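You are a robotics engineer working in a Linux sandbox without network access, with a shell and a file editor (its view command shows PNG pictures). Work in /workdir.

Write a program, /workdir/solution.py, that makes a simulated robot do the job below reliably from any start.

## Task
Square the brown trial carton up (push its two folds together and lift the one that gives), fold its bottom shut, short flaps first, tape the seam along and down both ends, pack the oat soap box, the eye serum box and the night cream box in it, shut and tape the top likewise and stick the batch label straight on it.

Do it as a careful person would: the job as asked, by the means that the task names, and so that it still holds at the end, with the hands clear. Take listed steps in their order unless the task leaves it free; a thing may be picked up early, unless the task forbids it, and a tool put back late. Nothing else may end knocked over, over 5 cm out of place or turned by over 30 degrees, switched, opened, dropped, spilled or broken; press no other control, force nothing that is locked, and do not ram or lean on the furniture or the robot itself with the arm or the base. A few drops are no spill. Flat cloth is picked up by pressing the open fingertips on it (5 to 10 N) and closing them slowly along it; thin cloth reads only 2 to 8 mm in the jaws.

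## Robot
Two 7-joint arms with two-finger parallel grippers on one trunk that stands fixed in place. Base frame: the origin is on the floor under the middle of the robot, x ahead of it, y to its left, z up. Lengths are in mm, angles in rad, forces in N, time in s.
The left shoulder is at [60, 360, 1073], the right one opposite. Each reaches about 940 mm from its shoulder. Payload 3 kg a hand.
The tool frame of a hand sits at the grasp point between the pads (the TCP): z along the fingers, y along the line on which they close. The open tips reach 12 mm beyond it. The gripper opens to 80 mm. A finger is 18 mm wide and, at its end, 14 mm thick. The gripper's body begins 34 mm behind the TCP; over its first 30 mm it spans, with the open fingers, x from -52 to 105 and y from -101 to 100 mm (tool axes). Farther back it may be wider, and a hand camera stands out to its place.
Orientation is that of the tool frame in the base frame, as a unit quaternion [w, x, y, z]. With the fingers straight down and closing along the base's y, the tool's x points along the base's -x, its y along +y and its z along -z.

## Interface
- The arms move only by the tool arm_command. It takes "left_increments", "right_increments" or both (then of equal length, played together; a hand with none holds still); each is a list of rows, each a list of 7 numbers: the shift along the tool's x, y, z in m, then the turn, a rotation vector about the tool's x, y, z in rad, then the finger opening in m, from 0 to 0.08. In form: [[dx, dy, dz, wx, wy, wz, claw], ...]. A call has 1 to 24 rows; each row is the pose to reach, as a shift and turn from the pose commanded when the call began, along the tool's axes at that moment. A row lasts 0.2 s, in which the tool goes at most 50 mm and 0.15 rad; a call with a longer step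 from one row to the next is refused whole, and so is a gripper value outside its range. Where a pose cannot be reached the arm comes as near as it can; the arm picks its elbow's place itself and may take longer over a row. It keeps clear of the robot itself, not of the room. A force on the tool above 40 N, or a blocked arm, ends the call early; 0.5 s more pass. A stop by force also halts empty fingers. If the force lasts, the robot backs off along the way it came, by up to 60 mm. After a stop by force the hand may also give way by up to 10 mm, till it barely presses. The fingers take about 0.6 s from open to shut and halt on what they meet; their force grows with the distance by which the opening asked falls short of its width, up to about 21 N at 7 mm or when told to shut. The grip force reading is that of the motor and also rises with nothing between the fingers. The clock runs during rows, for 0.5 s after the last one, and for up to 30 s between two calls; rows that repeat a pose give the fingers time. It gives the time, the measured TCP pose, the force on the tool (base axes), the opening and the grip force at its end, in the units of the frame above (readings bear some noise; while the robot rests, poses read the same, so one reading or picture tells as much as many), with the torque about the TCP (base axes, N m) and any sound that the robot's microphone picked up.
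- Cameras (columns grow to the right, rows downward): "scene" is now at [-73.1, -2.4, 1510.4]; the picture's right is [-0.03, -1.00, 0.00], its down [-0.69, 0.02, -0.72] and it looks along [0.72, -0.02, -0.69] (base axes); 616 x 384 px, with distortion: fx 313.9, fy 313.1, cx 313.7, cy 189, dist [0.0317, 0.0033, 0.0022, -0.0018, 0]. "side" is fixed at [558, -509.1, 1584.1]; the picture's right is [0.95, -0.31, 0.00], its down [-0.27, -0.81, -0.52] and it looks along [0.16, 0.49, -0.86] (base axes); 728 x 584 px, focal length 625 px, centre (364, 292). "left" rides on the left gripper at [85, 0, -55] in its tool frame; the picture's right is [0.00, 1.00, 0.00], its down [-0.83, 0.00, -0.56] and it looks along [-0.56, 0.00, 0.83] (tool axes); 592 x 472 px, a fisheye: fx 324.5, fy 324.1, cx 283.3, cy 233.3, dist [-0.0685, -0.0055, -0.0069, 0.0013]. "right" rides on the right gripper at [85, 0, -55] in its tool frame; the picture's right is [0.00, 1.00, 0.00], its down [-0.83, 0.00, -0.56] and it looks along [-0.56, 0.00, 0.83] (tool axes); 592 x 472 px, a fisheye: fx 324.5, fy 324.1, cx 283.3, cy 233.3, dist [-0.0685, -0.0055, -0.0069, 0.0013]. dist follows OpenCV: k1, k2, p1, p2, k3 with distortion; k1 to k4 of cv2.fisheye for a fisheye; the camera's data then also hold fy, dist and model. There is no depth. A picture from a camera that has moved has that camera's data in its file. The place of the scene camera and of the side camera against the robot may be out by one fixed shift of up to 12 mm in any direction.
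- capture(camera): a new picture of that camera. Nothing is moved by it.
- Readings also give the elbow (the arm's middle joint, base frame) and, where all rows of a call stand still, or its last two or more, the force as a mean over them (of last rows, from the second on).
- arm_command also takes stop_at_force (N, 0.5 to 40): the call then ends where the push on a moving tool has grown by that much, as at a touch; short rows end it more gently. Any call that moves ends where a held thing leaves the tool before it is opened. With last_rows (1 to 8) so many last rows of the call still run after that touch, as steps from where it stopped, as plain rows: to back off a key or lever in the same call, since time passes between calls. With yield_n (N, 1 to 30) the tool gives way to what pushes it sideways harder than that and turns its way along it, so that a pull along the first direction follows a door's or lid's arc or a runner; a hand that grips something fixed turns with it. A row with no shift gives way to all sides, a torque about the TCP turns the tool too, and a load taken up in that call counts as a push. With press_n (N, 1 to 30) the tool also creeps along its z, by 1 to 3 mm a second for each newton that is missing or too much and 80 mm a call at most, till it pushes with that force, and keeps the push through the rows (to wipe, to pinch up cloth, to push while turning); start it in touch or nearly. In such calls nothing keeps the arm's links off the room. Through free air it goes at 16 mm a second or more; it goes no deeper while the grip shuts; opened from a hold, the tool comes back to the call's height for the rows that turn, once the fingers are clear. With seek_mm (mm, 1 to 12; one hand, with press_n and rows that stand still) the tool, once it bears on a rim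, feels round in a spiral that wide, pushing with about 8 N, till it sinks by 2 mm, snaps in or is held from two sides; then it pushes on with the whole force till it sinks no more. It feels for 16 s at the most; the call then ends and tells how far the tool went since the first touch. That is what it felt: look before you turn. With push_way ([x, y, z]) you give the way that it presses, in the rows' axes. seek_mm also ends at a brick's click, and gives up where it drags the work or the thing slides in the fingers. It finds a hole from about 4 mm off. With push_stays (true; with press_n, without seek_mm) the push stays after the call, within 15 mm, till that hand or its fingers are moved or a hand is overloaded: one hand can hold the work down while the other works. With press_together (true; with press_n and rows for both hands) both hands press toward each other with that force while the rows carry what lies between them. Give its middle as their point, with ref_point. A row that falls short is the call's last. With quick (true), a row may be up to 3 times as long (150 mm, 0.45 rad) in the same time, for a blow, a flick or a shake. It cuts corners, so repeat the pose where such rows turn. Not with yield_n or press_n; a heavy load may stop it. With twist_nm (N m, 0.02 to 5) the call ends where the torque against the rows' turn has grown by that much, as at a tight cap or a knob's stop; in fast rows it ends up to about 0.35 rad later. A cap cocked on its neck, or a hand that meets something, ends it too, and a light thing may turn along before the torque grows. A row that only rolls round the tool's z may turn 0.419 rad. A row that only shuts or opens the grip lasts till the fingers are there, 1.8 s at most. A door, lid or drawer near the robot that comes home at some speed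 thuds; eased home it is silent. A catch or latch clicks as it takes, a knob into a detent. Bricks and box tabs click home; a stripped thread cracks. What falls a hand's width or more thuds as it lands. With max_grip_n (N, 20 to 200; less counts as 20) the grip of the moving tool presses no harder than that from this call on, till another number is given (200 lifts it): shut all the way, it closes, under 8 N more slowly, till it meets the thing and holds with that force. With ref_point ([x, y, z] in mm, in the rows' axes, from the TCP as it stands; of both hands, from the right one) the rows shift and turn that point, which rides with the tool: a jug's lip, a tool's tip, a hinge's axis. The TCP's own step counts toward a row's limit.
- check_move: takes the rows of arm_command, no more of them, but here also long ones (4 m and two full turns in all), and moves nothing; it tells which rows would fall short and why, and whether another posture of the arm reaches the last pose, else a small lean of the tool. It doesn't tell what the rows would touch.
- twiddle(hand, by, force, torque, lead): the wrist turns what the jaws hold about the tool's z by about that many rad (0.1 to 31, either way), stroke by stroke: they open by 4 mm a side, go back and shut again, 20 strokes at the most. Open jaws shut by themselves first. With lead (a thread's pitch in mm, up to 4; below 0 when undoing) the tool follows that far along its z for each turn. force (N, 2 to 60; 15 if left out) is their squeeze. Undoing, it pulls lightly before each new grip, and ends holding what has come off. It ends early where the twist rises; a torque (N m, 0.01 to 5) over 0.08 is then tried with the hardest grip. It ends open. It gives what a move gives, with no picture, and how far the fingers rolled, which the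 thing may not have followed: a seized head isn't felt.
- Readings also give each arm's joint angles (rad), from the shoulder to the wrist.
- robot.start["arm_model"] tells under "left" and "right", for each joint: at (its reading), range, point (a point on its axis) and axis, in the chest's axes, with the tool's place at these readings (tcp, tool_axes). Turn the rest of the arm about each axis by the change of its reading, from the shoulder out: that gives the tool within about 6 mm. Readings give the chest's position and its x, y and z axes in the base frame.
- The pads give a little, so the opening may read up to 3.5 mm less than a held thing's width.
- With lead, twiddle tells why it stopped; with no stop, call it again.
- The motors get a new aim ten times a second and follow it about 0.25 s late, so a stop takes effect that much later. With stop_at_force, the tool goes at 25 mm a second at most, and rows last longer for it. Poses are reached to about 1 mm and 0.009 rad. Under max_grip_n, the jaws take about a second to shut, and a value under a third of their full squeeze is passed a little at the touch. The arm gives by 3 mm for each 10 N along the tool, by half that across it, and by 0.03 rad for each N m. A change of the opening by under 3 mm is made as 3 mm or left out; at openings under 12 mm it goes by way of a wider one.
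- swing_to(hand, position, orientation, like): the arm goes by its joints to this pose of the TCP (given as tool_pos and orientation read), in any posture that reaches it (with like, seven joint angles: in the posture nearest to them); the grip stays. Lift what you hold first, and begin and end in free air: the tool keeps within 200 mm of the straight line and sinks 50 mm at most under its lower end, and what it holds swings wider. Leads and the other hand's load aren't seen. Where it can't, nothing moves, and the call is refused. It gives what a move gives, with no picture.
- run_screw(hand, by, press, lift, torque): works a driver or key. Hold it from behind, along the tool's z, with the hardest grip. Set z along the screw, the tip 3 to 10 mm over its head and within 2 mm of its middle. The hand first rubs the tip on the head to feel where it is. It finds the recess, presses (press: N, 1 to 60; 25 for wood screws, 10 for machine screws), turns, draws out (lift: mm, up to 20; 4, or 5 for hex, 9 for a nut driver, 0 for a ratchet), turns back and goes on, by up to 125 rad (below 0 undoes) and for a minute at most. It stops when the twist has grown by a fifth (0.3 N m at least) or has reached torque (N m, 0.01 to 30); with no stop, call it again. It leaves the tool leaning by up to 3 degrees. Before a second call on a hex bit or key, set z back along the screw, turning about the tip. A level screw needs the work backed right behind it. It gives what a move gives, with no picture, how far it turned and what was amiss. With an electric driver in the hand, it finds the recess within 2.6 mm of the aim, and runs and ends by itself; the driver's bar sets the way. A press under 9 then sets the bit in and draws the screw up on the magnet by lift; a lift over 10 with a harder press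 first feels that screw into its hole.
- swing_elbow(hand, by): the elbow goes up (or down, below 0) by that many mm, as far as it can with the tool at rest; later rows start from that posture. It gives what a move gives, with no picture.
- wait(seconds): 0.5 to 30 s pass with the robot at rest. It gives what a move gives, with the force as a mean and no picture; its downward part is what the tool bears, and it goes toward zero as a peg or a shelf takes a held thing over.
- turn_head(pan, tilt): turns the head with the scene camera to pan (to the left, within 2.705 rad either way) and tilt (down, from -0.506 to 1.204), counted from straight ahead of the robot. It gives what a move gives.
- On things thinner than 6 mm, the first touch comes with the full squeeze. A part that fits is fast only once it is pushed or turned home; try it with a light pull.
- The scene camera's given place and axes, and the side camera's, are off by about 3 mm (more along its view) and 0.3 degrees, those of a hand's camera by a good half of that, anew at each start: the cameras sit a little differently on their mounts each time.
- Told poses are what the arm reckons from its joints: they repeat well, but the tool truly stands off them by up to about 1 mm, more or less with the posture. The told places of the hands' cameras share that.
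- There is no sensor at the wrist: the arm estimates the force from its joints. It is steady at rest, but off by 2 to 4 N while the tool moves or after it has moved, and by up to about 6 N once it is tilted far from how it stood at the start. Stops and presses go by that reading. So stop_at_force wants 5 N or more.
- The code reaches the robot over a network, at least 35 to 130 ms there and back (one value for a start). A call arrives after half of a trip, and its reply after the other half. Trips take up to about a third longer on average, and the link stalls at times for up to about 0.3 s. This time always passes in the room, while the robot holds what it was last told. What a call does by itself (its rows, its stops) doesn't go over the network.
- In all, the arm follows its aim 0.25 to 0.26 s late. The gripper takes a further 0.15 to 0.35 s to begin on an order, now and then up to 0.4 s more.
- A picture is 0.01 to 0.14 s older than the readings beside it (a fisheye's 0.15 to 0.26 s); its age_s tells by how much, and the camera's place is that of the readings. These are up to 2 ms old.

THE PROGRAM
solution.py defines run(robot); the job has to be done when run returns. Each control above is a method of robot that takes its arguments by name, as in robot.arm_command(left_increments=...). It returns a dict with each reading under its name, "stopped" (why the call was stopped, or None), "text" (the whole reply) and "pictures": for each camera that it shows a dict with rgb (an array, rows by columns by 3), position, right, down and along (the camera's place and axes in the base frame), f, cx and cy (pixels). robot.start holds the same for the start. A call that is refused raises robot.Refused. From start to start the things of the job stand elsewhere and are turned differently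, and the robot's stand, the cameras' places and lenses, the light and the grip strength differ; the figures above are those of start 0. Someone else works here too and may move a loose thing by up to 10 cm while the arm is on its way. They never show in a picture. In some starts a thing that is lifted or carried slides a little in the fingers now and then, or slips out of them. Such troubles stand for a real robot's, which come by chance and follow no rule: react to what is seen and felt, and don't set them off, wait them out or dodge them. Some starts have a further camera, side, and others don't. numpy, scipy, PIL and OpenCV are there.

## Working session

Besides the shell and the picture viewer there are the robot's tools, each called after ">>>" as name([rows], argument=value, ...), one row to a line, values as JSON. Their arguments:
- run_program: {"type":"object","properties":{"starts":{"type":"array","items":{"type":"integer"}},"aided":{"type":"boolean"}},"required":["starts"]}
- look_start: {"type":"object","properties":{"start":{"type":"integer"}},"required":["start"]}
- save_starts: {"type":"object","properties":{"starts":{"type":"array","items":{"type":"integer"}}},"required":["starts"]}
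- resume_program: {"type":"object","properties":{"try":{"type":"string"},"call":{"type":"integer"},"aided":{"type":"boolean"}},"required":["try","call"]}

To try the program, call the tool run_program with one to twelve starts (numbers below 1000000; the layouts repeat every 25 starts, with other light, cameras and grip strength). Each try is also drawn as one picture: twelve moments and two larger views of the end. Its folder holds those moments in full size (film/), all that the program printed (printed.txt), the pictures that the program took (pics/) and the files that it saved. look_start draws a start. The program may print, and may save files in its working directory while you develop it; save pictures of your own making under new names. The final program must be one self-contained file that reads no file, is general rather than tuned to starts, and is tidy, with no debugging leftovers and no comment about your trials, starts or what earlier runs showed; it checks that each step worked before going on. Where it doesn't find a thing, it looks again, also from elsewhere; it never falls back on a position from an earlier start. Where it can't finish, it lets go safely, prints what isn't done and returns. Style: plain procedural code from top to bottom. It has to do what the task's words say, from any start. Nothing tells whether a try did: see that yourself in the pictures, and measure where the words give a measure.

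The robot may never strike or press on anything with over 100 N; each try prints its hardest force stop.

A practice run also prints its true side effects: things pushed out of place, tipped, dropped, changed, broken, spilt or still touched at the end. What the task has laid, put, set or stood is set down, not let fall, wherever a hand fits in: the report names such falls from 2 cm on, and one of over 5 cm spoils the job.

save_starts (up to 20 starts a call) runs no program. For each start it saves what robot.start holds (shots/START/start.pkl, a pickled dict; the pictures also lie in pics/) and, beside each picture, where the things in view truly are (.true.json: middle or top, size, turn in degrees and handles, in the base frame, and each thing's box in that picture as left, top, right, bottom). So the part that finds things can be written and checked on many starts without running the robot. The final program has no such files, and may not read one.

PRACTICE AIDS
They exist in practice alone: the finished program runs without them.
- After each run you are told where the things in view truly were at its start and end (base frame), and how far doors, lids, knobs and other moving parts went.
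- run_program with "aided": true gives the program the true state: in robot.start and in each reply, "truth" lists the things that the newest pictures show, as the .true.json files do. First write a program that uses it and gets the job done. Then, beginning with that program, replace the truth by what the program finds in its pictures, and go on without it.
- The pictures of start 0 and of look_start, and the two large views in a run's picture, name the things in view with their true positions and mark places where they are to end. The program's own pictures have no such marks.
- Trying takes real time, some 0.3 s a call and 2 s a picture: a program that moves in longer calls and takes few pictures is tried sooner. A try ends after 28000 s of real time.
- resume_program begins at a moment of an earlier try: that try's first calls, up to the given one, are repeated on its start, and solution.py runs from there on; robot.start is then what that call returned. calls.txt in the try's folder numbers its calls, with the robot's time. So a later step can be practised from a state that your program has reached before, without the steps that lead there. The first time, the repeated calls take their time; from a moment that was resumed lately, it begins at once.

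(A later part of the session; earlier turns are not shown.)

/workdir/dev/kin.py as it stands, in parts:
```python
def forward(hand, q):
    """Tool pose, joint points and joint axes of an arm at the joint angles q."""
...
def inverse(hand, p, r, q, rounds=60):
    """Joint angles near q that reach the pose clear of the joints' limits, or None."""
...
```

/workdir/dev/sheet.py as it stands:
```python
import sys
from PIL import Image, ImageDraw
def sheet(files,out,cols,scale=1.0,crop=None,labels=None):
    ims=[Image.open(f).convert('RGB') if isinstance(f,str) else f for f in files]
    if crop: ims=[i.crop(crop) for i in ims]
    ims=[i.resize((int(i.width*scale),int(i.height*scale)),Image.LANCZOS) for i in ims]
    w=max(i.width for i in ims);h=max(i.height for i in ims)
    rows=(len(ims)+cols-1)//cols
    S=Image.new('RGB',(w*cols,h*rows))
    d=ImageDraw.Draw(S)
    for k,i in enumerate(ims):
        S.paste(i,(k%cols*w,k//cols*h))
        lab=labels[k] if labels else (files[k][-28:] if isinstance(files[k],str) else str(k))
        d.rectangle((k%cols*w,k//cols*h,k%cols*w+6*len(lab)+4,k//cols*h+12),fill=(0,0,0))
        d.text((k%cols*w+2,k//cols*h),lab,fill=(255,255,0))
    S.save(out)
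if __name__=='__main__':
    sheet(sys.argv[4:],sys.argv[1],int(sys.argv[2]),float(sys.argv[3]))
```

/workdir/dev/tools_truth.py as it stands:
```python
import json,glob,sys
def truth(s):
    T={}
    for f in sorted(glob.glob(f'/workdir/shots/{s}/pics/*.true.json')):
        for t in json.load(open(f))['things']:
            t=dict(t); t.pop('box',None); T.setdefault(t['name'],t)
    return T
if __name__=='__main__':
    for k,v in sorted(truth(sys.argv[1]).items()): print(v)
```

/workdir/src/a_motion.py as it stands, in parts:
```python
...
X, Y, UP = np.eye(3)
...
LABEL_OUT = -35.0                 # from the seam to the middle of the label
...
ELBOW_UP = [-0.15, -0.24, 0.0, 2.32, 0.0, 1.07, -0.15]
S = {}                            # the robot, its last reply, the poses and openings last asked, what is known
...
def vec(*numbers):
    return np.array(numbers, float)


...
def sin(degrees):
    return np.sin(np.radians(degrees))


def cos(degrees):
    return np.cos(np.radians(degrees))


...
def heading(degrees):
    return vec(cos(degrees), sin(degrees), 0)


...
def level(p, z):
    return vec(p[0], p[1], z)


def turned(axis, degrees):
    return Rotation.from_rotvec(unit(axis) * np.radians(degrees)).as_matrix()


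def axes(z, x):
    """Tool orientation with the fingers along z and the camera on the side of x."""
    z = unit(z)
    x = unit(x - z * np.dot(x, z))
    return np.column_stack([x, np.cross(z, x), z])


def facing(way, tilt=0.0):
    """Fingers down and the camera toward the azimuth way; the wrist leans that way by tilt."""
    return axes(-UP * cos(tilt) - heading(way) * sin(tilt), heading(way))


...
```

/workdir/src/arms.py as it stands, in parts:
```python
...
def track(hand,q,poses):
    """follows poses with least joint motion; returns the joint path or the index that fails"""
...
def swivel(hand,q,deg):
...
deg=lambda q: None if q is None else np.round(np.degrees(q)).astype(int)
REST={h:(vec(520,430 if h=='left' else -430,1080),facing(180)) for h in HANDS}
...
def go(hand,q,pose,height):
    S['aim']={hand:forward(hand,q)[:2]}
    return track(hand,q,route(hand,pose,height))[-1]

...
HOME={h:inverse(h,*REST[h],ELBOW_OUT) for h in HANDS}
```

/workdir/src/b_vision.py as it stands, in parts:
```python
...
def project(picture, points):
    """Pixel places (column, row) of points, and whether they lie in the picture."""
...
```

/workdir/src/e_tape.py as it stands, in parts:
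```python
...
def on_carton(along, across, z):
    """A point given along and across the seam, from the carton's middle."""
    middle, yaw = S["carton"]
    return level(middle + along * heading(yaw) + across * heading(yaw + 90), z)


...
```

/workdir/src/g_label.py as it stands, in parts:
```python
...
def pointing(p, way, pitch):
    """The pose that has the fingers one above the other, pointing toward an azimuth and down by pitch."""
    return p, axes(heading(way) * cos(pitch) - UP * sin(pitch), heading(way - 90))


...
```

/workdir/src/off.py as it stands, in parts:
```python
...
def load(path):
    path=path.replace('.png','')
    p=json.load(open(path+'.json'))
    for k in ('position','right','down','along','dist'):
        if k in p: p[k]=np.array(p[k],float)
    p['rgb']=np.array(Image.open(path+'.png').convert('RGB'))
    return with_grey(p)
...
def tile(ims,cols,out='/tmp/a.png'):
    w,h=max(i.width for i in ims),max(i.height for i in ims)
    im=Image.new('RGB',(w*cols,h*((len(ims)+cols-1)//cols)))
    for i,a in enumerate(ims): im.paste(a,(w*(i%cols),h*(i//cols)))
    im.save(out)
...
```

```bash
cd /workdir; ./lg 069 | cut -c1-220 | tail -90; ls runs/069_start7; ls runs/069_start7/pics | tail -30
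```

```text
STEP 18 tape the top @455 t=1013
> take_gun @455 t=1013
    white [706.2 454.3 175.7] 0.96 ([713.0, 453.0, 805.0], -94.0, 0)
    gun [711.8 639.1  11.5] 0.94 ([758.0, 664.0, 759.0], 11.0, 0)
    [deep] @464 l [711.9 639.3 743.3] e[0.1 0.2 0.1] F[ 0.6 -0.9  0.9] g40.0
    [gun up] @468 l [711.4 638.7 769.2] e[-0.4 -0.4 -0.8] F[-0.4  0.3 -2.8] g21.8
        gun in hand [-50.2  17.6 -15.8] [array([ 43.3,   0. , -15.8])]
    fit [653.6  54.5  38.2] 0.964
    T  @475 bt=44 bw=92 ft=44 lt=89 lw=88 rt=88 rw=88 | mid [656.  56. 782.] az 38.1 
> tack_flaps @475 t=1050
    [hold] @477 r [592.7   6.1 847.7] e[1.7 1.  9.7] F[-2.  -3.4 16.9] g68.5
    T  @478 bb=90 bt=90 bw=92 fb=90 ft=90 lb=90 lt=90 rb=90 rt=90 rw=88 
    roller @480 [ 21.8   0.4 855.2] e [-0.3  0.4 -0.4] F [ 1.3 -3.9] M 0.45 T 0.05 g21.8 R [-3.5 16.8] 
    roller @481 [ 21.    0.3 847.3] e [-1.   0.3  1.7] F [ 4.1 -2.1] M 0.14 T -0.15 g21.8 R [-3.5 16.4] 
    roller @482 [ 21.    0.2 847.1] e [-3.1  0.2  4.5] F [2.2 1.9] M -0.38 T -0.65 g21.8 R [-3.1 16.1] rip
    roller @483 [ 97.7   0.3 845.3] e [-6.4  0.3  8.1] F [-0.1  5.8] M -1.12 T -1.29 g21.8 R [-2.6 15.8] rip
    roller @484 [129.5   0.2 820.3] e [-0.6  0.2 -0.1] F [ 1.5 -7.1] M 0.27 T -0.01 g21.8 R [-3.3 16.1] rip
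    roller @485 [125.9   1.5 822.5] e [ 7.4  1.5 -2.8] F [ 8.2 -4.5] M 1.16 T 0.96 g22.2 R [-3.8 16.7] rip
    roller @486 [125.1   1.7 782.3] e [ 6.7  1.7 -3.1] F [ 6.  -5.1] M 1.01 T 0.86 g22.6 R [-5.  17.8] rip rip snap rip
    T  @487 bb=90 bt=90 bw=92 fb=90 ft=90 lb=90 lt=90 rb=90 rt=90 rw=88 
   ** 488 heard: snap
    roller @488 [123.6   1.2 781.4] e [ 6.1  1.2 -1.8] F [ 7.5 -7. ] M 1.13 T 0.73 g22.2 R [-3.8 16.1] snap
    roller @489 [140.7  -0.7 896.9] e [ 0.3 -0.7  0.2] F [ 2.9 -6.3] M 0.30 T 0.12 g22.6 R [-3.4 16.3] 
        gun in hand [-51.4  15.9 -15.8] [array([ 42.8,   1.2, -16.3])]
    T tacked @492 bb=90 bt=90 bw=92 fb=90 ft=90 lb=90 lt=90 lw=88 rb=90 rt=90 rw=88 | mid [655.5  56.  782. ] az 37.9
> tape_seam @492 t=1083
    [side] @494 r [693.5   1.6 849.1] e[ 0.4 -0.3  9.7] F[-8.7 -3.9 20.5] g0.0
    T  @495 bb=90 bt=90 bw=92 fb=90 ft=90 lb=90 lt=90 lw=88 rb=90 rt=90 rw=88 | mid [656.  56. 782.] az 38.1
    roller @496 [-140.4   -0.3  884.9] e [ 1.4 -0.3 -0.6] F [ 0.7 -4.3] M 0.11 T 0.10 g22.2 R [-8.4 20.9] 
    roller @497 [-136.9    0.7  778.1] e [1.4 0.7 0.5] F [ 2.2 -3.9] M 0.23 T 0.14 g22.2 R [-8.2 20.9] 
    roller @498 [-123.1   -0.9  776.9] e [-2.5 -0.9 -0.2] F [-0.2 -5.4] M -0.38 T -0.42 g21.8 R [-7.  19.8] 
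    roller @499 [-121.2   -1.1  777. ] e [-7.4 -1.1  0.2] F [-3.1 -3.8] M -0.81 T -1.07 g21.8 R [-3.7 18.6] rip
    roller @500 [-116.4   -0.8  776.7] e [-9.4 -0.8  0.1] F [-4.7 -5.6] M -1.10 T -1.32 g22.2 R [-2.  18.4] 
    roller @501 [-116.    -0.   831.5] e [-9.  -0.  -0.1] F [-2.7 -5.7] M -1.07 T -1.23 g22.2 R [-0.8 18.5] snap rip rip
    roller @503 [-108.3    0.2  853.6] e [ 1.5  0.2 -0.7] F [ 0.8 -3.7] M 0.39 T 0.19 g21.8 R [-1.  18.2] 
    roller @504 [ -7.7   0.2 847.4] e [-4.9  0.2  7.2] F [1.1 4.1] M -0.62 T -1.07 g21.8 R [-1.1 18.4] rip rip rip rip
    T  @505 bb=90 bt=90 bw=92 fb=90 ft=90 lb=90 lt=90 lw=88 rb=90 rt=90 rw=88 | mid [657.5  57.  782. ] az 37.5
    roller @506 [ 97.7   0.1 846.2] e [-6.5  0.1  8.9] F [0.2 4.5] M -1.13 T -1.38 g21.8 R [-1.  18.3] rip rip rip
    roller @507 [132.1   0.7 819.2] e [ 2.   0.7 -1.2] F [ 2.8 -5.3] M 0.58 T 0.40 g21.8 R [-1.8 18.7] rip rip
    roller @508 [126.2   0.7 822.1] e [ 7.7  0.7 -3.2] F [10.4 -5. ] M 1.29 T 1.10 g22.6 R [-2.5 19. ] rip
    roller @509 [121.6   0.2 826.6] e [ 7.7  0.2 -3.8] F [11.1 -7. ] M 1.43 T 1.22 g22.9 R [-3.  19.5] 
    roller @510 [121.5   1.4 786.6] e [ 7.6  1.4 -3.8] F [ 8.  -4.9] M 1.32 T 1.22 g22.9 R [-1.6 18.4] rip snap rip
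    T  @511 bb=90 bt=90 bw=92 fb=90 ft=90 lb=90 lt=90 lw=88 rb=90 rt=90 rw=88 | mid [657.5  57.  782. ] az 37.5
   ** 512 heard: snap
    roller @512 [119.1   1.1 784.1] e [ 7.   1.1 -3.1] F [ 9.5 -5.4] M 1.23 T 0.89 g22.9 R [-2.1 18.8] snap
    roller @513 [140.5  -0.5 896.9] e [ 0.1 -0.5  0.1] F [ 1.8 -4.1] M 0.19 T -0.02 g22.9 R [-1.8 18.8] 
        gun in hand [-53.8  12.9 -15.5] [array([ 40.8,   3.3, -16.3])]
> lay_gun_down @515 t=1132
STEP 19 slide the carton clear @525 t=1158
    fit [658.4  57.8  37.9] 0.977
    T  @529 bt=90 bw=92 ft=90 lt=90 rt=90 rw=88 
    [vice] @536 l [755.8 135.1 821. ] e[ 3.1  3.8 -0.6] F[9.8 5.  0. ] g70.3
    [vice] @536 r [561.1 -16.3 821.5] e[-3.  -0.7 -0.1] F[-11.6  -5.5   1.5] g69.9
    T  @537 bb=90 bt=90 bw=92 ft=90 lt=90 lw=88 rt=90 rw=88 | mid [659.  59. 782.] az 36.7 
    [slid] @538 l [706.3 123.1 821.2] e[ 1.3  3.6 -0.4] F[-0.9  8.2  3.1] g69.9
    [slid] @538 r [ 705.7 -123.3  821.3] e[ 0.7 -3.8 -0.3] F[-3.4 -7.7  0.4] g69.9
    T  @539 bb=90 bt=90 bw=92 ft=90 lt=90 lw=88 rt=90 rw=88 | mid [707.   0. 782.] az 88.5 
    fit [706.5   1.1  88.9] 0.974
    T  @547 bt=90 bw=92 ft=90 lt=90 rt=90 
STEP 20 take the label @547 t=1222
    white [706.5 454.2 175.6] 0.96 ([713.0, 453.0, 805.0], -94.0, 0)
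    white [704.3 455.9 175.9] 0.96 ([713.0, 453.0, 805.0], -94.0, 0)
   !! 556 ['left hand out of reach, approached as far as the arm can: row 15 (row 15: joint 6 at its end (1 is at the shoulder); short by 2.0 mm and 0.105 rad)']
    TROUBLE take_label a move was stopped (out of reach)
DEV EXC 556     ~~~~~~^^^^^^^^^^^^^^^^^^^^^^^^^^^^^^^^^^^^^^^^^^^^^^
  File "solution.py", line 223, in follow
    need(why is None, f"a move was stopped ({why})")
    ~~~~^^^^^^^^^^^^^^^^^^^^^^^^^^^^^^^^^^^^^^^^^^^^
  File "solution.py", line 168, in need
    raise RuntimeError(trouble)
RuntimeError: a move was stopped (out of reach)

END @556 t=1244.0 real=326
calls.txt
film
film.png
joints.txt
log.txt
pics
printed.txt
solution.py
state.pkl
532_right.json
532_right.png
535_side.json
535_side.png
544_side.json
544_side.png
547_scene.json
547_scene.png
549_side.json
549_side.png
552_side.json
552_side.png
562_side.json
562_side.png
568_side.json
568_side.png
571_scene.json
571_scene.png
586_right.json
586_right.png
595_side.json
595_side.png
597_side.json
597_side.png
605_right.json
605_right.png
608_left.json
608_left.png
612_left.json
612_left.png
```

```bash
cd /workdir; ls runs/069_start7/pics/*.png | head -40; cat runs/069_start7/printed.txt | tail -40 | cut -c1-400; sed -n '484,488p;499,502p' runs/069_start7/calls.txt | cut -c1-300
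```

```text
runs/069_start7/pics/514_left.png
runs/069_start7/pics/517_left.png
runs/069_start7/pics/526_scene.png
runs/069_start7/pics/532_right.png
runs/069_start7/pics/535_side.png
runs/069_start7/pics/544_side.png
runs/069_start7/pics/547_scene.png
runs/069_start7/pics/549_side.png
runs/069_start7/pics/552_side.png
runs/069_start7/pics/562_side.png
runs/069_start7/pics/568_side.png
runs/069_start7/pics/571_scene.png
runs/069_start7/pics/586_right.png
runs/069_start7/pics/595_side.png
runs/069_start7/pics/597_side.png
runs/069_start7/pics/605_right.png
runs/069_start7/pics/608_left.png
runs/069_start7/pics/612_left.png

END @556 t=1244.0 real=326

484 1072.0 s arm_command
485 1072.9 s arm_command
486 1075.8 s arm_command
487 1075.8 s capture
488 1078.2 s arm_command
499 1095.8 s arm_command
500 1096.7 s arm_command
501 1100.1 s arm_command
502 1106.2 s arm_command
```

View /workdir/runs/069_start7/film.png

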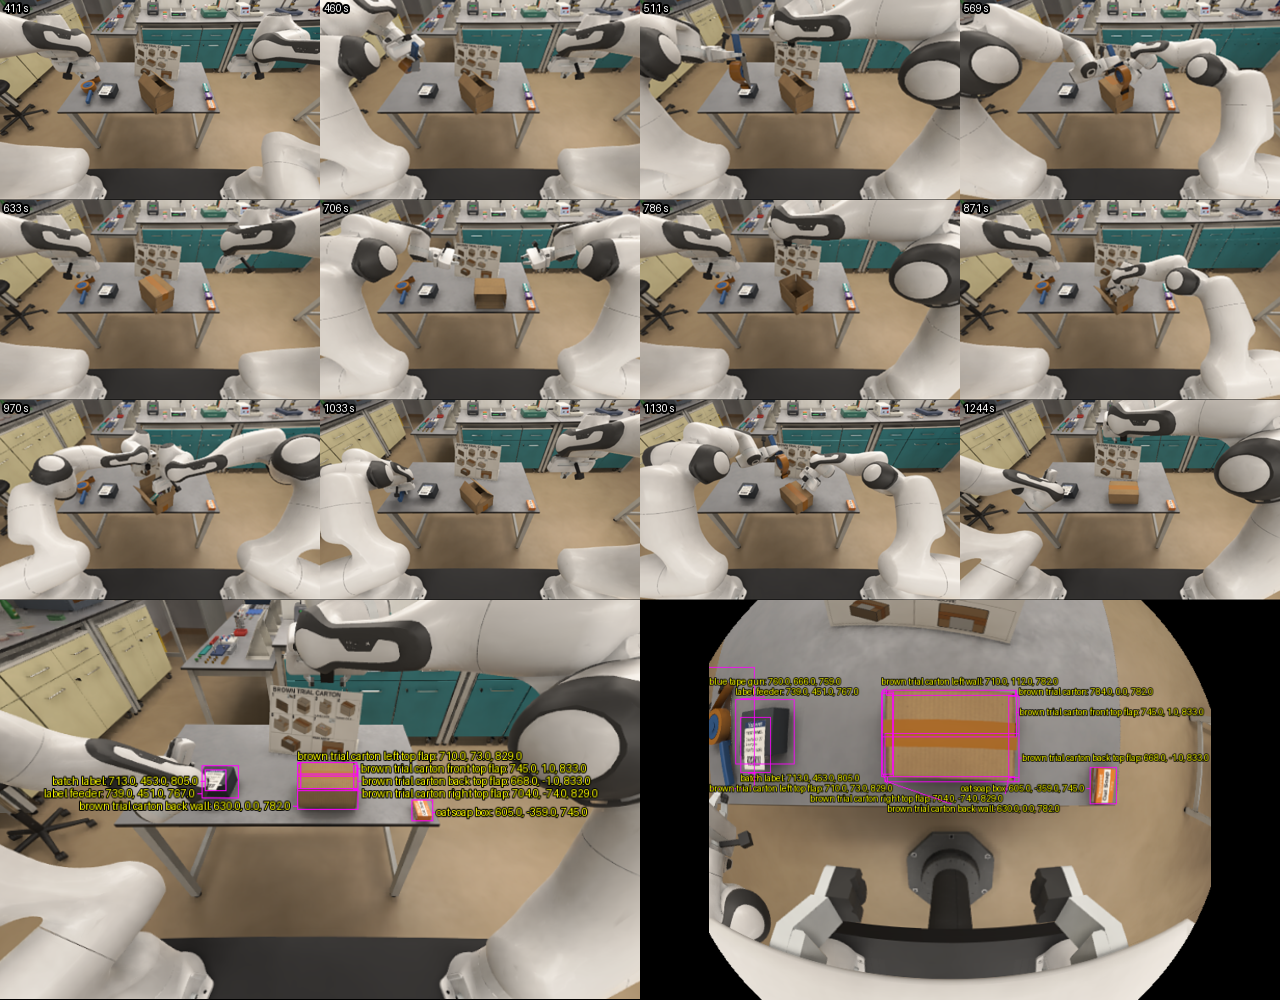

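```bash
cd /workdir; ./lg 068 | cut -c1-220 | sed -n '/STEP 11/,/STEP 17/p'; 
```

```text
STEP 11 bring the carton within reach @355 t=763
    fit [705.6 -47.1  90.3] 0.978
    T  @358 bw=92 | inside [706.0, -46.0, 738.0] y-90 tNone
> slide_by_flap @358 t=766
    [flap] @361 r [629.2 -47.3 901.7] e[ 0.1  0.2 -0.3] F[-1.2 -0.8 -2.3] g3.3
    fit [654.9  55.5  36.5] 0.979
    T  @368 bw=92 rw=88 | inside [657.0, 56.0, 738.0] y-144 tNone
STEP 12 spread its long flaps @368 t=789
    T spread @378 bb=90 bt=-41 bw=92 fb=90 ft=-40 lb=90 lw=88 rw=88 | mid [655.   54.5 782. ] az 36.5 | inside [657.0, 56.0, 738.0] y-144 tNone
    fit [654.4  55.4  37.9] 0.972
    T  @385 bt=-41 bw=92 ft=-40 rw=88 | inside [657.0, 56.0, 738.0] y-144 tNone
STEP 13 pack the oat soap box @385 t=843
    fit [654.4  55.3  37.9] 0.972
    T  @388 bt=-41 bw=92 ft=-40 rw=88 | inside [657.0, 56.0, 738.0] y-144 tNone
> take_box @388 t=846
    box oat soap box (array([ 606.6, -359.4]), 180, 52.0) true ([607.0, -360.0, 745.0], 0.0, 0)
    grip 29.6
> stow @395 t=861
    [over] @398 r [639.8  73.9 795.4] e[ 0.2 -0.3  0.4] F[-1.8 -0.6 -2.3] g50.0
    [set] @399 r [639.7  74.  765. ] e[ 0.1 -0.2  0. ] F[-1.4  0.8 -0.5] g50.0
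STEP 14 pack the night cream box @401 t=880
    fit [654.3  55.   37.9] 0.973
    T  @405 bt=-41 bw=92 ft=-40 rw=88 | inside [657.0, 56.0, 738.0] y-144 tNone
> take_box @405 t=891
    box night cream box (array([ 694.7, -359.5]), 90, 52.0) true ([695.0, -360.0, 750.0], -180.0, 0)
    grip 22.7
> stow @412 t=905
    [over] @414 r [670.9  32.8 809.6] e[-0.6 -0.1 -0.4] F[-1.  -1.1 -2.2] g48.8
    [set] @415 r [671.7  33.2 780.2] e[0.2 0.3 0.2] F[ 0.8 -1.8 -2.1] g48.8
STEP 15 pack the eye serum box @417 t=920
    fit [654.5  55.   38.2] 0.973
    T  @420 bt=-41 bw=92 ft=-40 rw=88 | inside [657.0, 56.0, 738.0] y-143 tNone
> take_box @420 t=924
    box eye serum box (array([ 791.5, -360. ]), 180, 34.0) true ([793.0, -360.0, 747.0], -180.0, 0)
    grip 30.3
> stow @427 t=938
    [over] @430 r [642.3  70.2 837.4] e[ 0.2 -0.5 -0.6] F[-1.9  0.9 -2.4] g32.2
    [set] @431 r [642.1  70.3 808.5] e[-0.  -0.4  0. ] F[-1.5  0.9 -0.4] g32.2
STEP 16 fold the top's short flaps @433 t=956
    [deep] @441 l [723.5 106.1 814.1] e[-1.5 -4.2  3.5] F[-2.8 -5.5  7.8] g0.0
    [deep] @441 r [584.9   1.5 813.9] e[0.9 1.8 3.3] F[1.4 4.  2.2] g0.0
    T  @442 bb=90 bt=-52 bw=92 fb=90 ft=-51 lt=150 lw=88 rb=90 rt=153 rw=88 | mid [655.  54. 782.] az 36.7 | inside [657.0, 56.0, 738.0] y-143 tNone
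    T shorts @444 bb=90 bt=-41 bw=92 fb=90 ft=-40 lt=88 lw=88 rb=90 rt=90 rw=88 | mid [654.5  54.5 782. ] az 37.7 | inside [657.0, 56.0, 738.0] y-142 tNone
STEP 17 fold the top's long flaps @444 t=988
```

View /workdir/runs/068_start7/film.png

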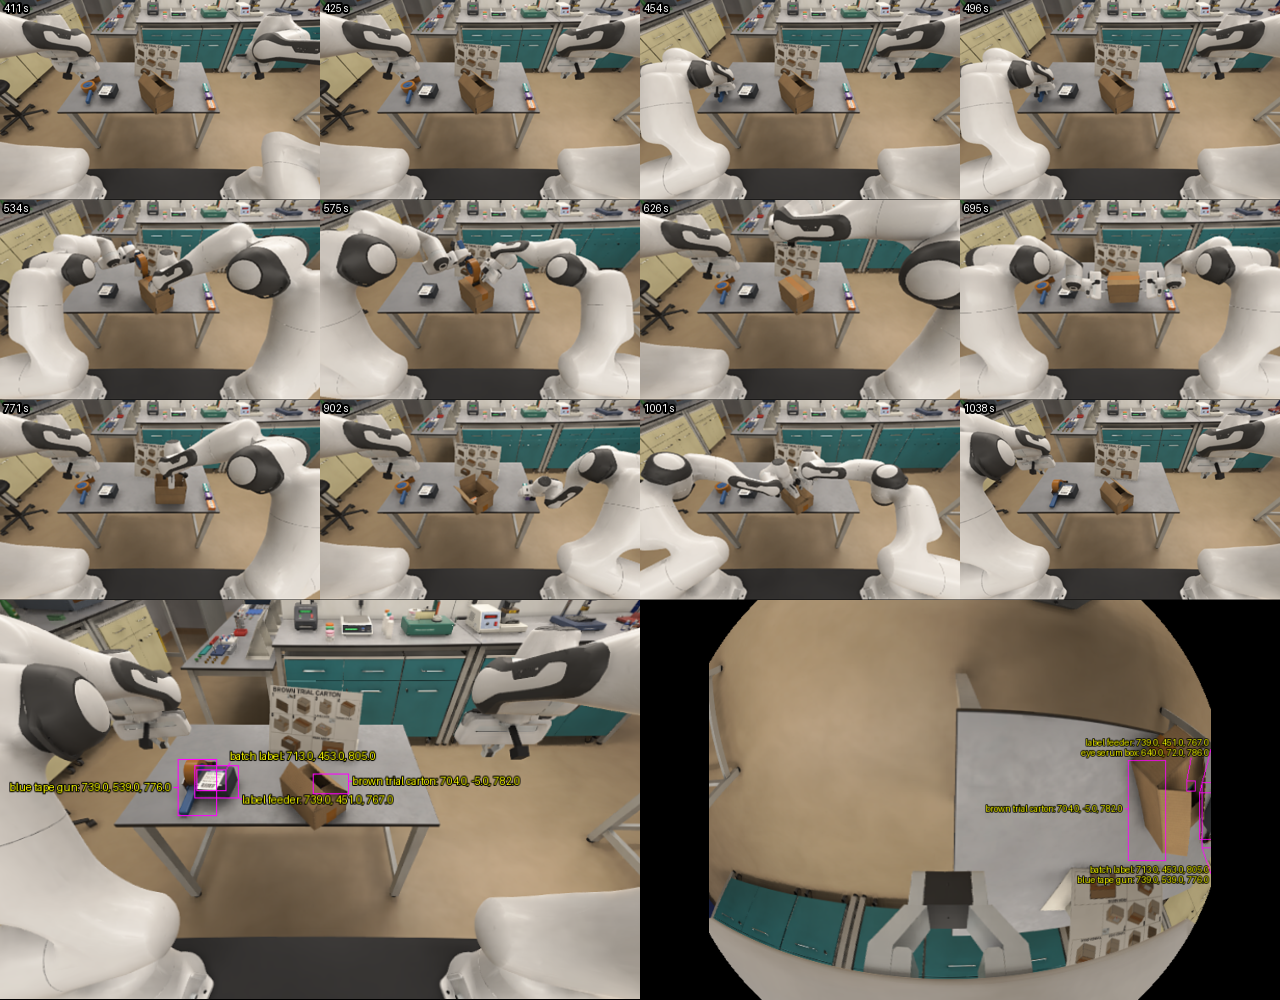

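```bash
cd /workdir/src; cat > /tmp/v.py <<'E'
exec(open('/workdir/src/off.py').read())
d='/workdir/runs/069_start7/pics/'
ims=[]
for f,box in (('549_side',None),('568_side',None),('595_side',None),('597_side',None),('586_right',None),('605_right',None)):
    p=load(d+f)
    c,r,_=project(p,vec(680,30,790)[None])
    im=Image.open(d+f+'.png').convert('RGB'); w=110 if 'side' in f else 130
    ims.append(im.crop((int(c[0]-w),int(r[0]-w*.8),int(c[0]+w),int(r[0]+w*.8))).resize((600,480),Image.LANCZOS))
tile(ims,3)
E
python3 /tmp/v.py
```

```text
(no output)
```

View /tmp/a.png

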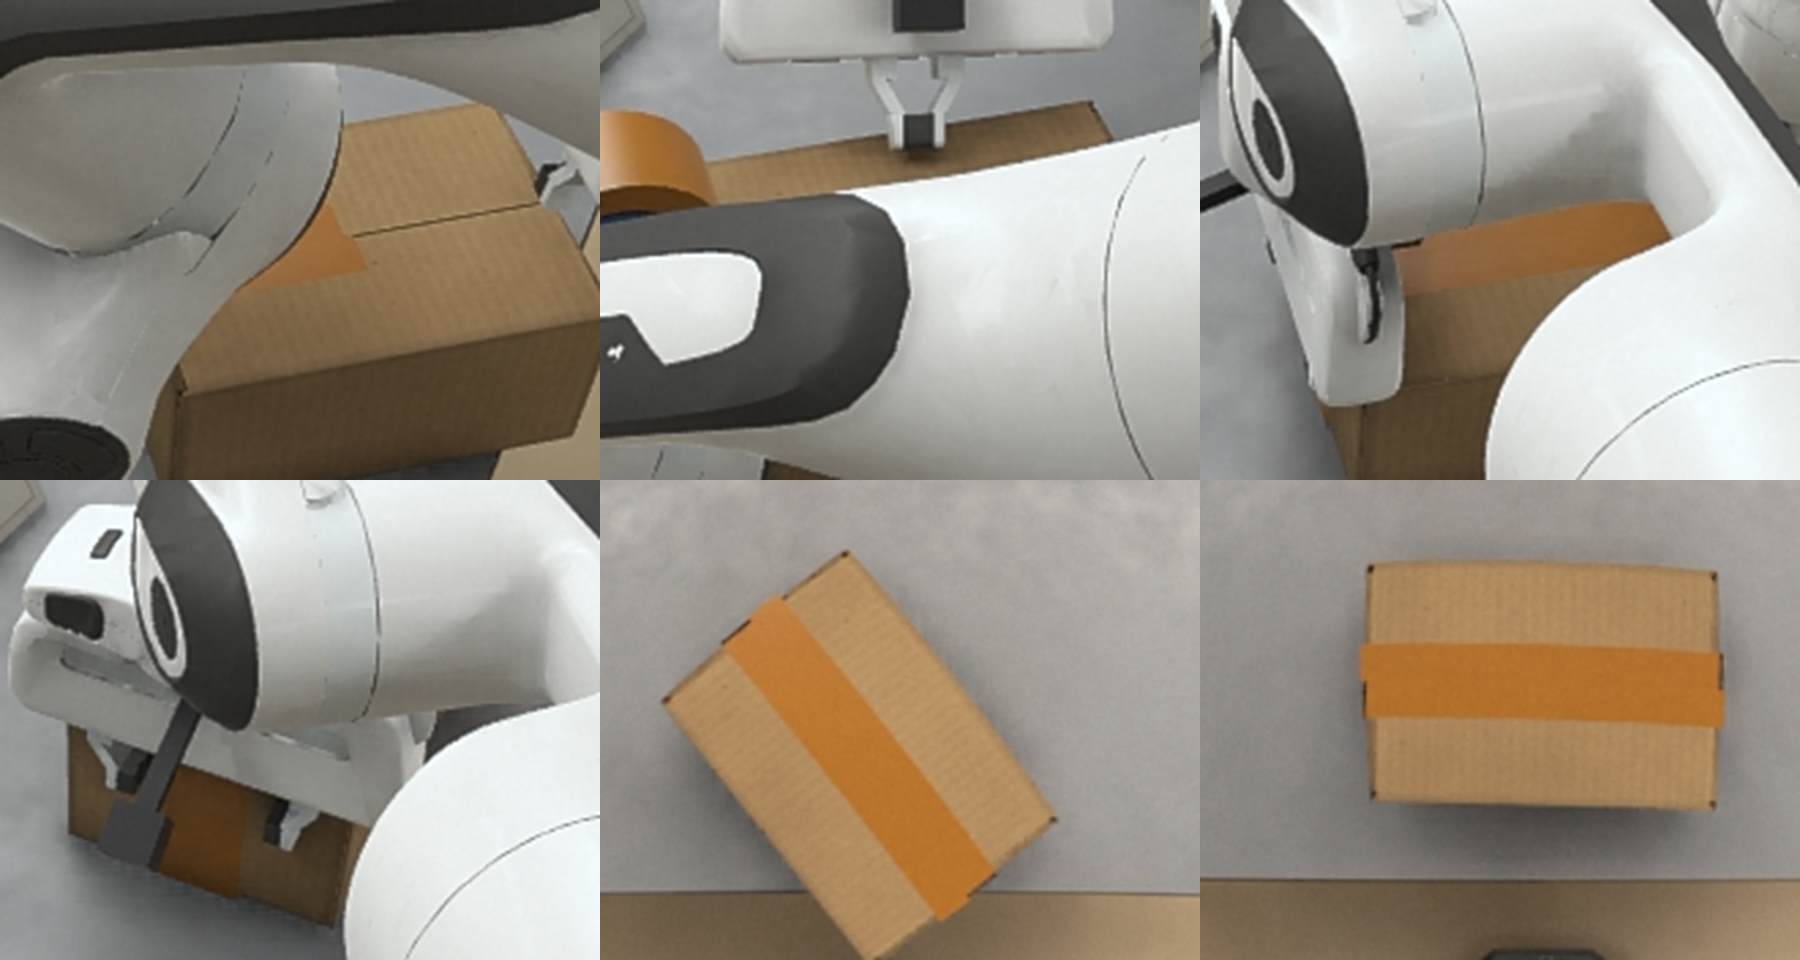

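```bash
cd /workdir/src; cat ../dev/tools_truth.py; cat ../dev/kin.py; cat > /tmp/v.py <<'E'
exec(open('/workdir/src/arms.py').read())
for s in range(25):
    T=truth(s)
    f=lambda n:(T[n].get('centre'),T[n].get('yaw')) if n in T else None
    print(s,f('batch label'),f('label feeder'),f('blue tape gun'),[ (k,T[k].get('centre'),T[k].get('yaw')) for k in T if 'card' in k])
E
python3 /tmp/v.py
```

```text
import json,glob,sys
def truth(s):
    T={}
    for f in sorted(glob.glob(f'/workdir/shots/{s}/pics/*.true.json')):
        for t in json.load(open(f))['things']:
            t=dict(t); t.pop('box',None); T.setdefault(t['name'],t)
    return T
if __name__=='__main__':
    for k,v in sorted(truth(sys.argv[1]).items()): print(v)


def forward(hand, q):
    """Tool pose, joint points and joint axes of an arm at the joint angles q."""
    model = S["model"][hand]
    r, t = np.eye(3), S["chest"].copy()
    points, ways = [], []
    for at, point, way, angle in zip(model["at"], model["point"], model["axis"], q):
        points.append(r @ point + t)
        ways.append(r @ unit(way))
        k = ways[-1]
        cross = np.array([[0, -k[2], k[1]], [k[2], 0, -k[0]], [-k[1], k[0], 0]])
        turn = np.eye(3) + np.sin(angle - at) * cross + (1 - np.cos(angle - at)) * cross @ cross
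        r, t = turn @ r, turn @ (t - points[-1]) + points[-1]
    return r @ model["tcp"] + t, r @ np.array(model["tool_axes"]).T, np.array(points), np.array(ways)


def inverse(hand, p, r, q, rounds=60):
    """Joint angles near q that reach the pose clear of the joints' limits, or None."""
    low, high = np.array(S["model"][hand]["range"]).T + vec(0.08, -0.08)[:, None]
    low[3] = 0.62
    q = np.array(q, float)
    for k in range(rounds):
        here, turned, points, ways = forward(hand, q)
        miss = np.r_[(p - here) / 300, Rotation.from_matrix(r @ turned.T).as_rotvec()]
        if np.abs(miss).max() < 2e-3:
            return q
        jac = np.vstack([np.cross(ways, here - points).T / 300, ways.T])
        change = jac.T @ np.linalg.solve(jac @ jac.T + 1e-3 * np.eye(6), miss)
        stuck = ((q <= low) & (change < 0)) | ((q >= high) & (change > 0))
        if stuck.any():
            jac[:, stuck] = 0
            change = jac.T @ np.linalg.solve(jac @ jac.T + 1e-3 * np.eye(6), miss)
        q = np.clip(q + change / max(1.0, np.abs(change).max() / 0.3), low, high)
    return None


def joints(hand):
    return np.array(S["last"][hand + "_joint angles"], float)
0 ([675.0, 315.0, 805.0], -90.0) ([701.0, 315.0, 767.0], -90.0) ([764.0, 469.0, 759.0], 10.0) []
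1 ([651.0, 448.0, 805.0], -82.0) ([677.0, 451.0, 767.0], -82.0) None []
2 ([675.0, 315.0, 805.0], -90.0) ([701.0, 315.0, 767.0], -90.0) None []
3 ([725.0, 349.0, 805.0], -87.0) ([751.0, 350.0, 767.0], -87.0) None []
4 ([696.0, 505.0, 805.0], -94.0) ([722.0, 503.0, 767.0], -94.0) None []
5 ([678.0, 304.0, 805.0], -94.0) ([704.0, 302.0, 767.0], -94.0) ([764.0, 469.0, 759.0], 10.0) []
6 ([710.0, 342.0, 805.0], -87.0) ([736.0, 343.0, 767.0], -87.0) None []
7 ([713.0, 453.0, 805.0], -94.0) ([739.0, 451.0, 767.0], -94.0) None []
8 ([675.0, 365.0, 805.0], -90.0) ([701.0, 365.0, 767.0], -90.0) None []
9 ([720.0, 308.0, 805.0], -101.0) ([745.0, 303.0, 767.0], -101.0) ([814.0, 469.0, 759.0], 10.0) []
10 ([675.0, 465.0, 805.0], -90.0) ([701.0, 465.0, 767.0], -90.0) ([764.0, 619.0, 759.0], 10.0) []
11 ([675.0, 515.0, 805.0], -90.0) ([701.0, 515.0, 767.0], -90.0) ([764.0, 669.0, 759.0], 10.0) []
12 ([757.0, 457.0, 805.0], -93.0) ([783.0, 456.0, 767.0], -93.0) None []
13 ([747.0, 501.0, 805.0], -80.0) ([772.0, 505.0, 767.0], -80.0) None []
14 ([713.0, 311.0, 805.0], -93.0) ([739.0, 310.0, 767.0], -93.0) None []
15 ([675.0, 315.0, 805.0], -90.0) ([701.0, 315.0, 767.0], -90.0) ([764.0, 469.0, 759.0], 10.0) []
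16 ([675.0, 365.0, 805.0], -90.0) ([701.0, 365.0, 767.0], -90.0) ([764.0, 519.0, 759.0], 10.0) []
17 ([685.0, 405.0, 805.0], -96.0) ([711.0, 403.0, 767.0], -96.0) None []
18 ([675.0, 465.0, 805.0], -90.0) ([701.0, 465.0, 767.0], -90.0) None []
19 ([679.0, 500.0, 805.0], -89.0) ([705.0, 500.0, 767.0], -89.0) ([764.0, 669.0, 759.0], 10.0) []
20 ([652.0, 507.0, 805.0], -88.0) ([678.0, 508.0, 767.0], -88.0) None []
21 ([675.0, 315.0, 805.0], -90.0) ([701.0, 315.0, 767.0], -90.0) None []
22 ([759.0, 347.0, 805.0], -81.0) ([785.0, 351.0, 767.0], -81.0) None []
23 ([638.0, 360.0, 805.0], -89.0) ([664.0, 361.0, 767.0], -89.0) ([764.0, 519.0, 759.0], 10.0) []
24 ([665.0, 403.0, 805.0], -101.0) ([690.0, 398.0, 767.0], -101.0) None []
```

```bash
cd /workdir/src; cat > /tmp/v.py <<'E'
exec(open('/workdir/src/arms.py').read())
UPQ=inverse('left',*REST['left'],ELBOW_UP)
print(deg(HOME['left']),deg(UPQ),swivel('left',HOME['left'],None))
print(np.degrees(S['model']['left']['range']).round())
for s in (0,1,4,7,9,12,13,20,22,23,24):
    T=truth(s); p=vec(*T['batch label']['centre']); yaw=T['batch label']['yaw']+90
    for name,q0 in (('up',UPQ),('out',HOME['left'])):
      for pitch in (35,):
        at=lambda back,up: pointing(p-(53+back)*heading(yaw)+up*UP,yaw,pitch)
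        q=go('left',q0,(level(p,980),facing(180)),980)
        q1=go('left',q0,at(40,60),930)
        if q1 is None: print(s,name,'fail'); continue
        Q=track('left',q1,[at(25,10),at(0,1),at(16,150)])
        S['carton']=vec(705,0,730),90.
        top=835.5
        st=lambda lift,up=0.: pointing(on_carton(-33+76*cos(lift),LABEL_OUT,top+24+76*sin(lift)+up),S['carton'][1]+180,45)
        q2=go('left',Q[-1],st(53,30),975) if Q[-1] is not None else None
        print(s,name,deg(q1),deg(Q[1]) if len(Q)>1 else None,round(swivel('left',Q[1],None)) if len(Q)>1 and Q[1] is not None else None,deg(q2), q2 is not None and deg(track('left',q2,[st(30),st(0)])[-1]))
E
python3 /tmp/v.py; tail -5 ../runs/069_start7/joints.txt | cut -c1-110
```

```text
[-108   48  113  130  -44   78   26] [ -9 -14   0 133   0  61  -9] 50.43436520964661
[[-164.  164.]
 [ -99.   99.]
 [-164.  164.]
 [   6.  174.]
 [-164.  164.]
 [ -33.  179.]
 [-209.  119.]]
0 up fail
0 out fail
1 up fail
1 out fail
4 up [ -2  19 -15 133 142  32 -64] [ -1  32 -14 124 146  35 -65] -8 [ 14  41   8  84  51  51 -12] [ 12  48   9  85  54  47 -21]
4 out fail
7 up [  1  20 -12 131 151  29 -69] [  2  32 -11 122 154  31 -69] -6 [ 11  41  12  84  48  49 -11] [  8  48  13  85  50  45 -20]
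7 out fail
9 up [ 33  22 -28 131 159  28 -66] [ 47  41 -41 123 159  35 -50] -26 [ 36  43 -23  82  70  62 -18] [ 33  50 -21  83  75  60 -27]
9 out fail
12 up [ -5  25  -5 122 152  24 -69] [ -4  37  -5 112 155  26 -71] -3 [ 4 42 22 85 40 46 -8] [  1  50  22  86  42  42 -16]
12 out fail
13 up fail
13 out fail
20 up [ 14  15 -30 141 152  34 -67] [ 12  29 -27 133 156  39 -65] -13 [ 23  41  -4  83  58  55 -15] [ 20  48  -3  84  62  52 -24]
20 out fail
22 up fail
22 out fail
23 up fail
23 out fail
24 up [ 10  14 -18 142 147  34 -69] [ 10  27 -17 133 151  38 -69] -8 [ 20  41   1  84  56  53 -14] [ 17  48   2  84  59  50 -23]
24 out fail
551 arm_command [664.1 453.7 970.1] [ -32   12   23  125   -5   26 -154] [ 198  408 1365] | [ 645.3   -0.1 121
552 arm_command [653.2 453.7 968.3] [ -38   11   28  130   -5   20 -187] [ 188  410 1369] | [ 645.2   -0.1 121
553 wait [653.2 453.6 968.3] [ -38   11   28  130   -5   20 -187] [ 188  410 1369] | [ 645.2   -0.1 1217.7] [ 
555 arm_command [632.8 458.7 946.3] [ -69   30   71  131   76  -19 -121] [ 199  501 1333] | [ 645.2    0.3 121
556 arm_command [620.5 461.3 932.8] [-70  32  58 147   1 -33  36] [ 195  530 1317] | [ 645.4   -0.3 1217.7] [ 
```

```bash
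cd /workdir/src; cat > /tmp/v.py <<'E'
exec(open('/workdir/src/arms.py').read())
rng=np.random.default_rng(0)
lo,hi=np.array(S['model']['left']['range']).T
def sols(pose,n=60):
    out=[]
    for _ in range(n):
        q=inverse('left',*pose,rng.uniform(lo+0.2,hi-0.2),rounds=120)
        if q is not None: out.append(q)
    return out
for s in (0,13,23):
    T=truth(s); p=vec(*T['batch label']['centre']); yaw=T['batch label']['yaw']+90
    for side in (-90,90):
        pose=p-53*heading(yaw), axes(heading(yaw)*cos(35)-UP*sin(35),heading(yaw+side))
        seen=set()
        print('start',s,'side',side)
        for q in sorted(sols(pose,150),key=lambda q:swivel('left',q,None)):
            sw=swivel('left',q,None); key=(round(sw/25),q[5]>0,q[1]>0)
            m=np.degrees(np.minimum(q-lo,hi-q)).min()
            if key in seen or q[1]<0 or abs(sw)>110: continue
            seen.add(key); print('  ',round(sw),deg(q),round(m),forward('left',q)[2][3].round())
E
python3 /tmp/v.py
```

```text
start 0 side -90
start 0 side 90
start 13 side -90
   -86 [ 65  94 -71 119 159  47  14] 5 [ 265.  111. 1021.]
   -61 [ 54  72 -62 117 158  38 -10] 6 [ 302.  150. 1136.]
   54 [ -74   66   59  115 -159   32 -165] 5 [ 211.  636. 1161.]
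   66 [ -81   77   64  116 -158   36 -178] 6 [ 184.  660. 1109.]
start 13 side 90
   -86 [  65   94  -71  119  159   47 -166] 5 [ 265.  111. 1022.]
   -59 [  53   71  -62  117  158   38 -191] 6 [ 304.  153. 1141.]
   53 [ -74   66   58  115 -159   32   16] 5 [ 212.  635. 1163.]
   84 [ -88   92   70  118 -158   42  -15] 6 [ 151.  671. 1032.]
start 23 side -90
start 23 side 90
```

```bash
cd /workdir/src; cat > /tmp/v.py <<'E'
exec(open('/workdir/src/arms.py').read())
UPQ=inverse('left',*REST['left'],ELBOW_UP)
def pointing2(p,way,pitch,skew): 
    p,r=pointing(p,way,pitch); return p, r@turned(Y,skew)
for pitch,skew in ((45,0),(50,0),(55,0),(35,20),(35,30),(40,20),(35,-30)):
  print('pitch',pitch,'skew',skew, pointing2(vec(0,0,0),0,pitch,skew)[1][:,2]*100)
  for s in (0,1,9,13,20,22,23):
    T=truth(s); p=vec(*T['batch label']['centre']); yaw=T['batch label']['yaw']+90
    line=f'  {s} '
    for name,q0 in (('up',UPQ),('out',HOME['left'])):
        at=lambda back,up: pointing2(p-(53+back)*heading(yaw)+up*UP,yaw,pitch,skew)
        q1=go('left',q0,at(40,60),930)
        if q1 is None: line+=f' {name} fail'; continue
        Q=track('left',q1,[at(25,10),at(0,1),at(16,150)])
        if Q[-1] is None: line+=f' {name} fail2'; continue
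        S['carton']=vec(705,0,730),90.
        top=835.5
        st=lambda lift,up=0.: pointing2(on_carton(-33+76*cos(lift),LABEL_OUT,top+24+76*sin(lift)+up),S['carton'][1]+180,45,skew)
        q2=go('left',Q[-1],st(53,30),975)
        line+=f' {name} {deg(Q[0])} {q2 is not None and deg(track("left",q2,[st(30),st(0)])[-1])}'
    print(line)
E
python3 /tmp/v.py
```

```text
pitch 45 skew 0 [ 70.7   0.  -70.7]
  0  up fail out fail
  1  up fail out fail
  9  up [ 13  30  -7 120 158  16 -69] [ -7  53  34  87  29  38 -10] out fail
  13  up fail out fail
  20  up [  5  24 -18 132 148  24 -62] [  9  48  12  85  51  46 -20] out fail
  22  up fail out fail
  23  up fail out fail
pitch 50 skew 0 [ 64.3   0.  -76.6]
  0  up fail out fail
  1  up fail out fail
  9  up [ 14  31  -7 117 149   9 -60] False out fail2
  13  up [-26  39  18 129  16 -28  67] [-14  57  42  88  18  36  -4] out [ -1  39 -16 128 -21 -28 112] [-29  77  66  87 -30  38  23]
  20  up [  1  25 -14 129 142  17 -57] [  3  49  20  86  44  43 -17] out fail
  22  up [ 27  40 -24 130  -2 -25 114] [-16  58  45  88  13  35  -2] out [ 27  40 -24 130  -2 -25 114] [-16  58  45  88  13  35  -2]
  23  up fail out fail
pitch 55 skew 0 [ 57.4   0.  -81.9]
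  0  up fail2 out fail2
  1  up fail2 out fail2
  9  up [-34  43  46 131  44 -28  26] [  2  50  22  86  42  42 -17] out [  6  33 -10 134 -29 -25 109] [-31  80  69  86 -36  40  26]
  13  up [-20  36  11 129  13 -20  73] [-12  55  39  88  22  36  -6] out [ -5  36 -12 127 -25 -20 114] [-28  74  63  87 -23  37  19]
  20  up [ -3  25  -8 127 134  10 -49] [ -3  51  28  86  36  40 -14] out [-29  30   6 144 -21 -28  89] [-32  85  73  86 -43  43  29]
  22  up [ 23  37 -21 129  -5 -18 114] [-11  55  39  87  23  37  -7] out [ 23  37 -21 129  -5 -18 114] [-11  55  39  87  23  37  -7]
  23  up fail2 out fail2
pitch 35 skew 20 [ 77.  -34.2 -53.9]
  0  up [ 11  24  -9 137 149  41 -61] [ 12  62   5  59  44  78 -11] out fail
  1  up [  7  23 -20 140 142  46 -56] [ 14  62   1  58  47  79 -12] out fail
  9  up [  2  29  -3 127 129  41 -53] [ 10  62   7  59  42  77 -10] out [-62  66  53 136 -17 -28  43] [-17  81  64  60 -17  71  12]
  13  up [ -9  32  -6 120 135  37 -51] [ 8 62 12 59 38 76 -9] out fail
  20  up [ -3  25 -20 136 124  51 -52] [ 13  62   2  58  46  79 -11] out [-83  59  44 140 -46 -28  65] [-20  88  76  59 -31  74  18]
  22  up [  4  32  -3 120 156  31 -62] [ 4 63 18 59 32 74 -7] out fail
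  23  up [ 13  21 -16 144 145  46 -60] [ 15  62  -1  58  48  79 -12] out fail
pitch 35 skew 30 [ 70.9 -50.  -49.7]
  0  up [  7  25  -8 137 133  48 -52] False out fail
  1  up [  1  24 -18 140 127  54 -50] False out [-85  68  53 146 -27 -28  46] False
  9  up [ -2  30  -3 126 115  49 -45] False out [-70  73  53 130 -50 -13  65] False
  13  up [-11  34  -7 120 121  46 -42] False out [-73  68  46 121 -55 -22  82] False
  20  up [ -9  28 -18 134 111  59 -46] False out [-101   78   55  136  -58   -4   61] False
  22  up [  0  32  -1 121 140  38 -51] False out fail
  23  up [  7  22 -15 143 130  53 -53] False out fail
pitch 40 skew 20 [ 72.  -34.2 -60.4]
  0  up [ 10  23  -7 135 145  34 -55] [ 10  62   8  59  41  77 -10] out fail
  1  up [  5  22 -16 139 137  40 -51] [ 12  62   4  59  44  78 -11] out fail
  9  up [  1  28  -1 126 124  35 -46] [ 9 62 10 59 40 76 -9] out [-50  53  38 132 -40 -28  78] [-20  89  77  59 -33  75  18]
  13  up [-10  32  -4 119 129  31 -44] [ 6 62 14 59 36 75 -8] out [-63  56  42 128 -22 -28  68] [-19  84  69  60 -24  72  15]
  20  up [ -5  25 -17 135 119  45 -46] [ 12  62   5  59  44  78 -11] out [-77  53  39 138 -53 -27  81] [-20  91  80  59 -36  75  19]
  22  up [  3  32  -1 117 151  24 -56] [ 3 63 21 60 29 73 -6] out fail
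  23  up [ 11  20 -14 142 141  40 -55] [ 13  62   3  58  46  78 -11] out fail
pitch 35 skew -30 [ 70.9  50.  -49.7]
  0  up [-102  -66  132  138   48  -23  114] False out fail
  1  up fail out fail
  9  up fail out fail
  13  up [ 50  68 -49 126  35 -25 114] [-17  59  45 105  -8 -12  19] out [-130  -68  131  126   35  -25  114] [-138  -45  159   95  113   30  -56]
  20  up fail out fail
  22  up [-102  -84  121  121   57    0  114] [-138  -45  159   95  113   30  -56] out [-102  -84  121  121   57    0  114] [-138  -45  159   95  113   30  -56]
  23  up fail out fail
```

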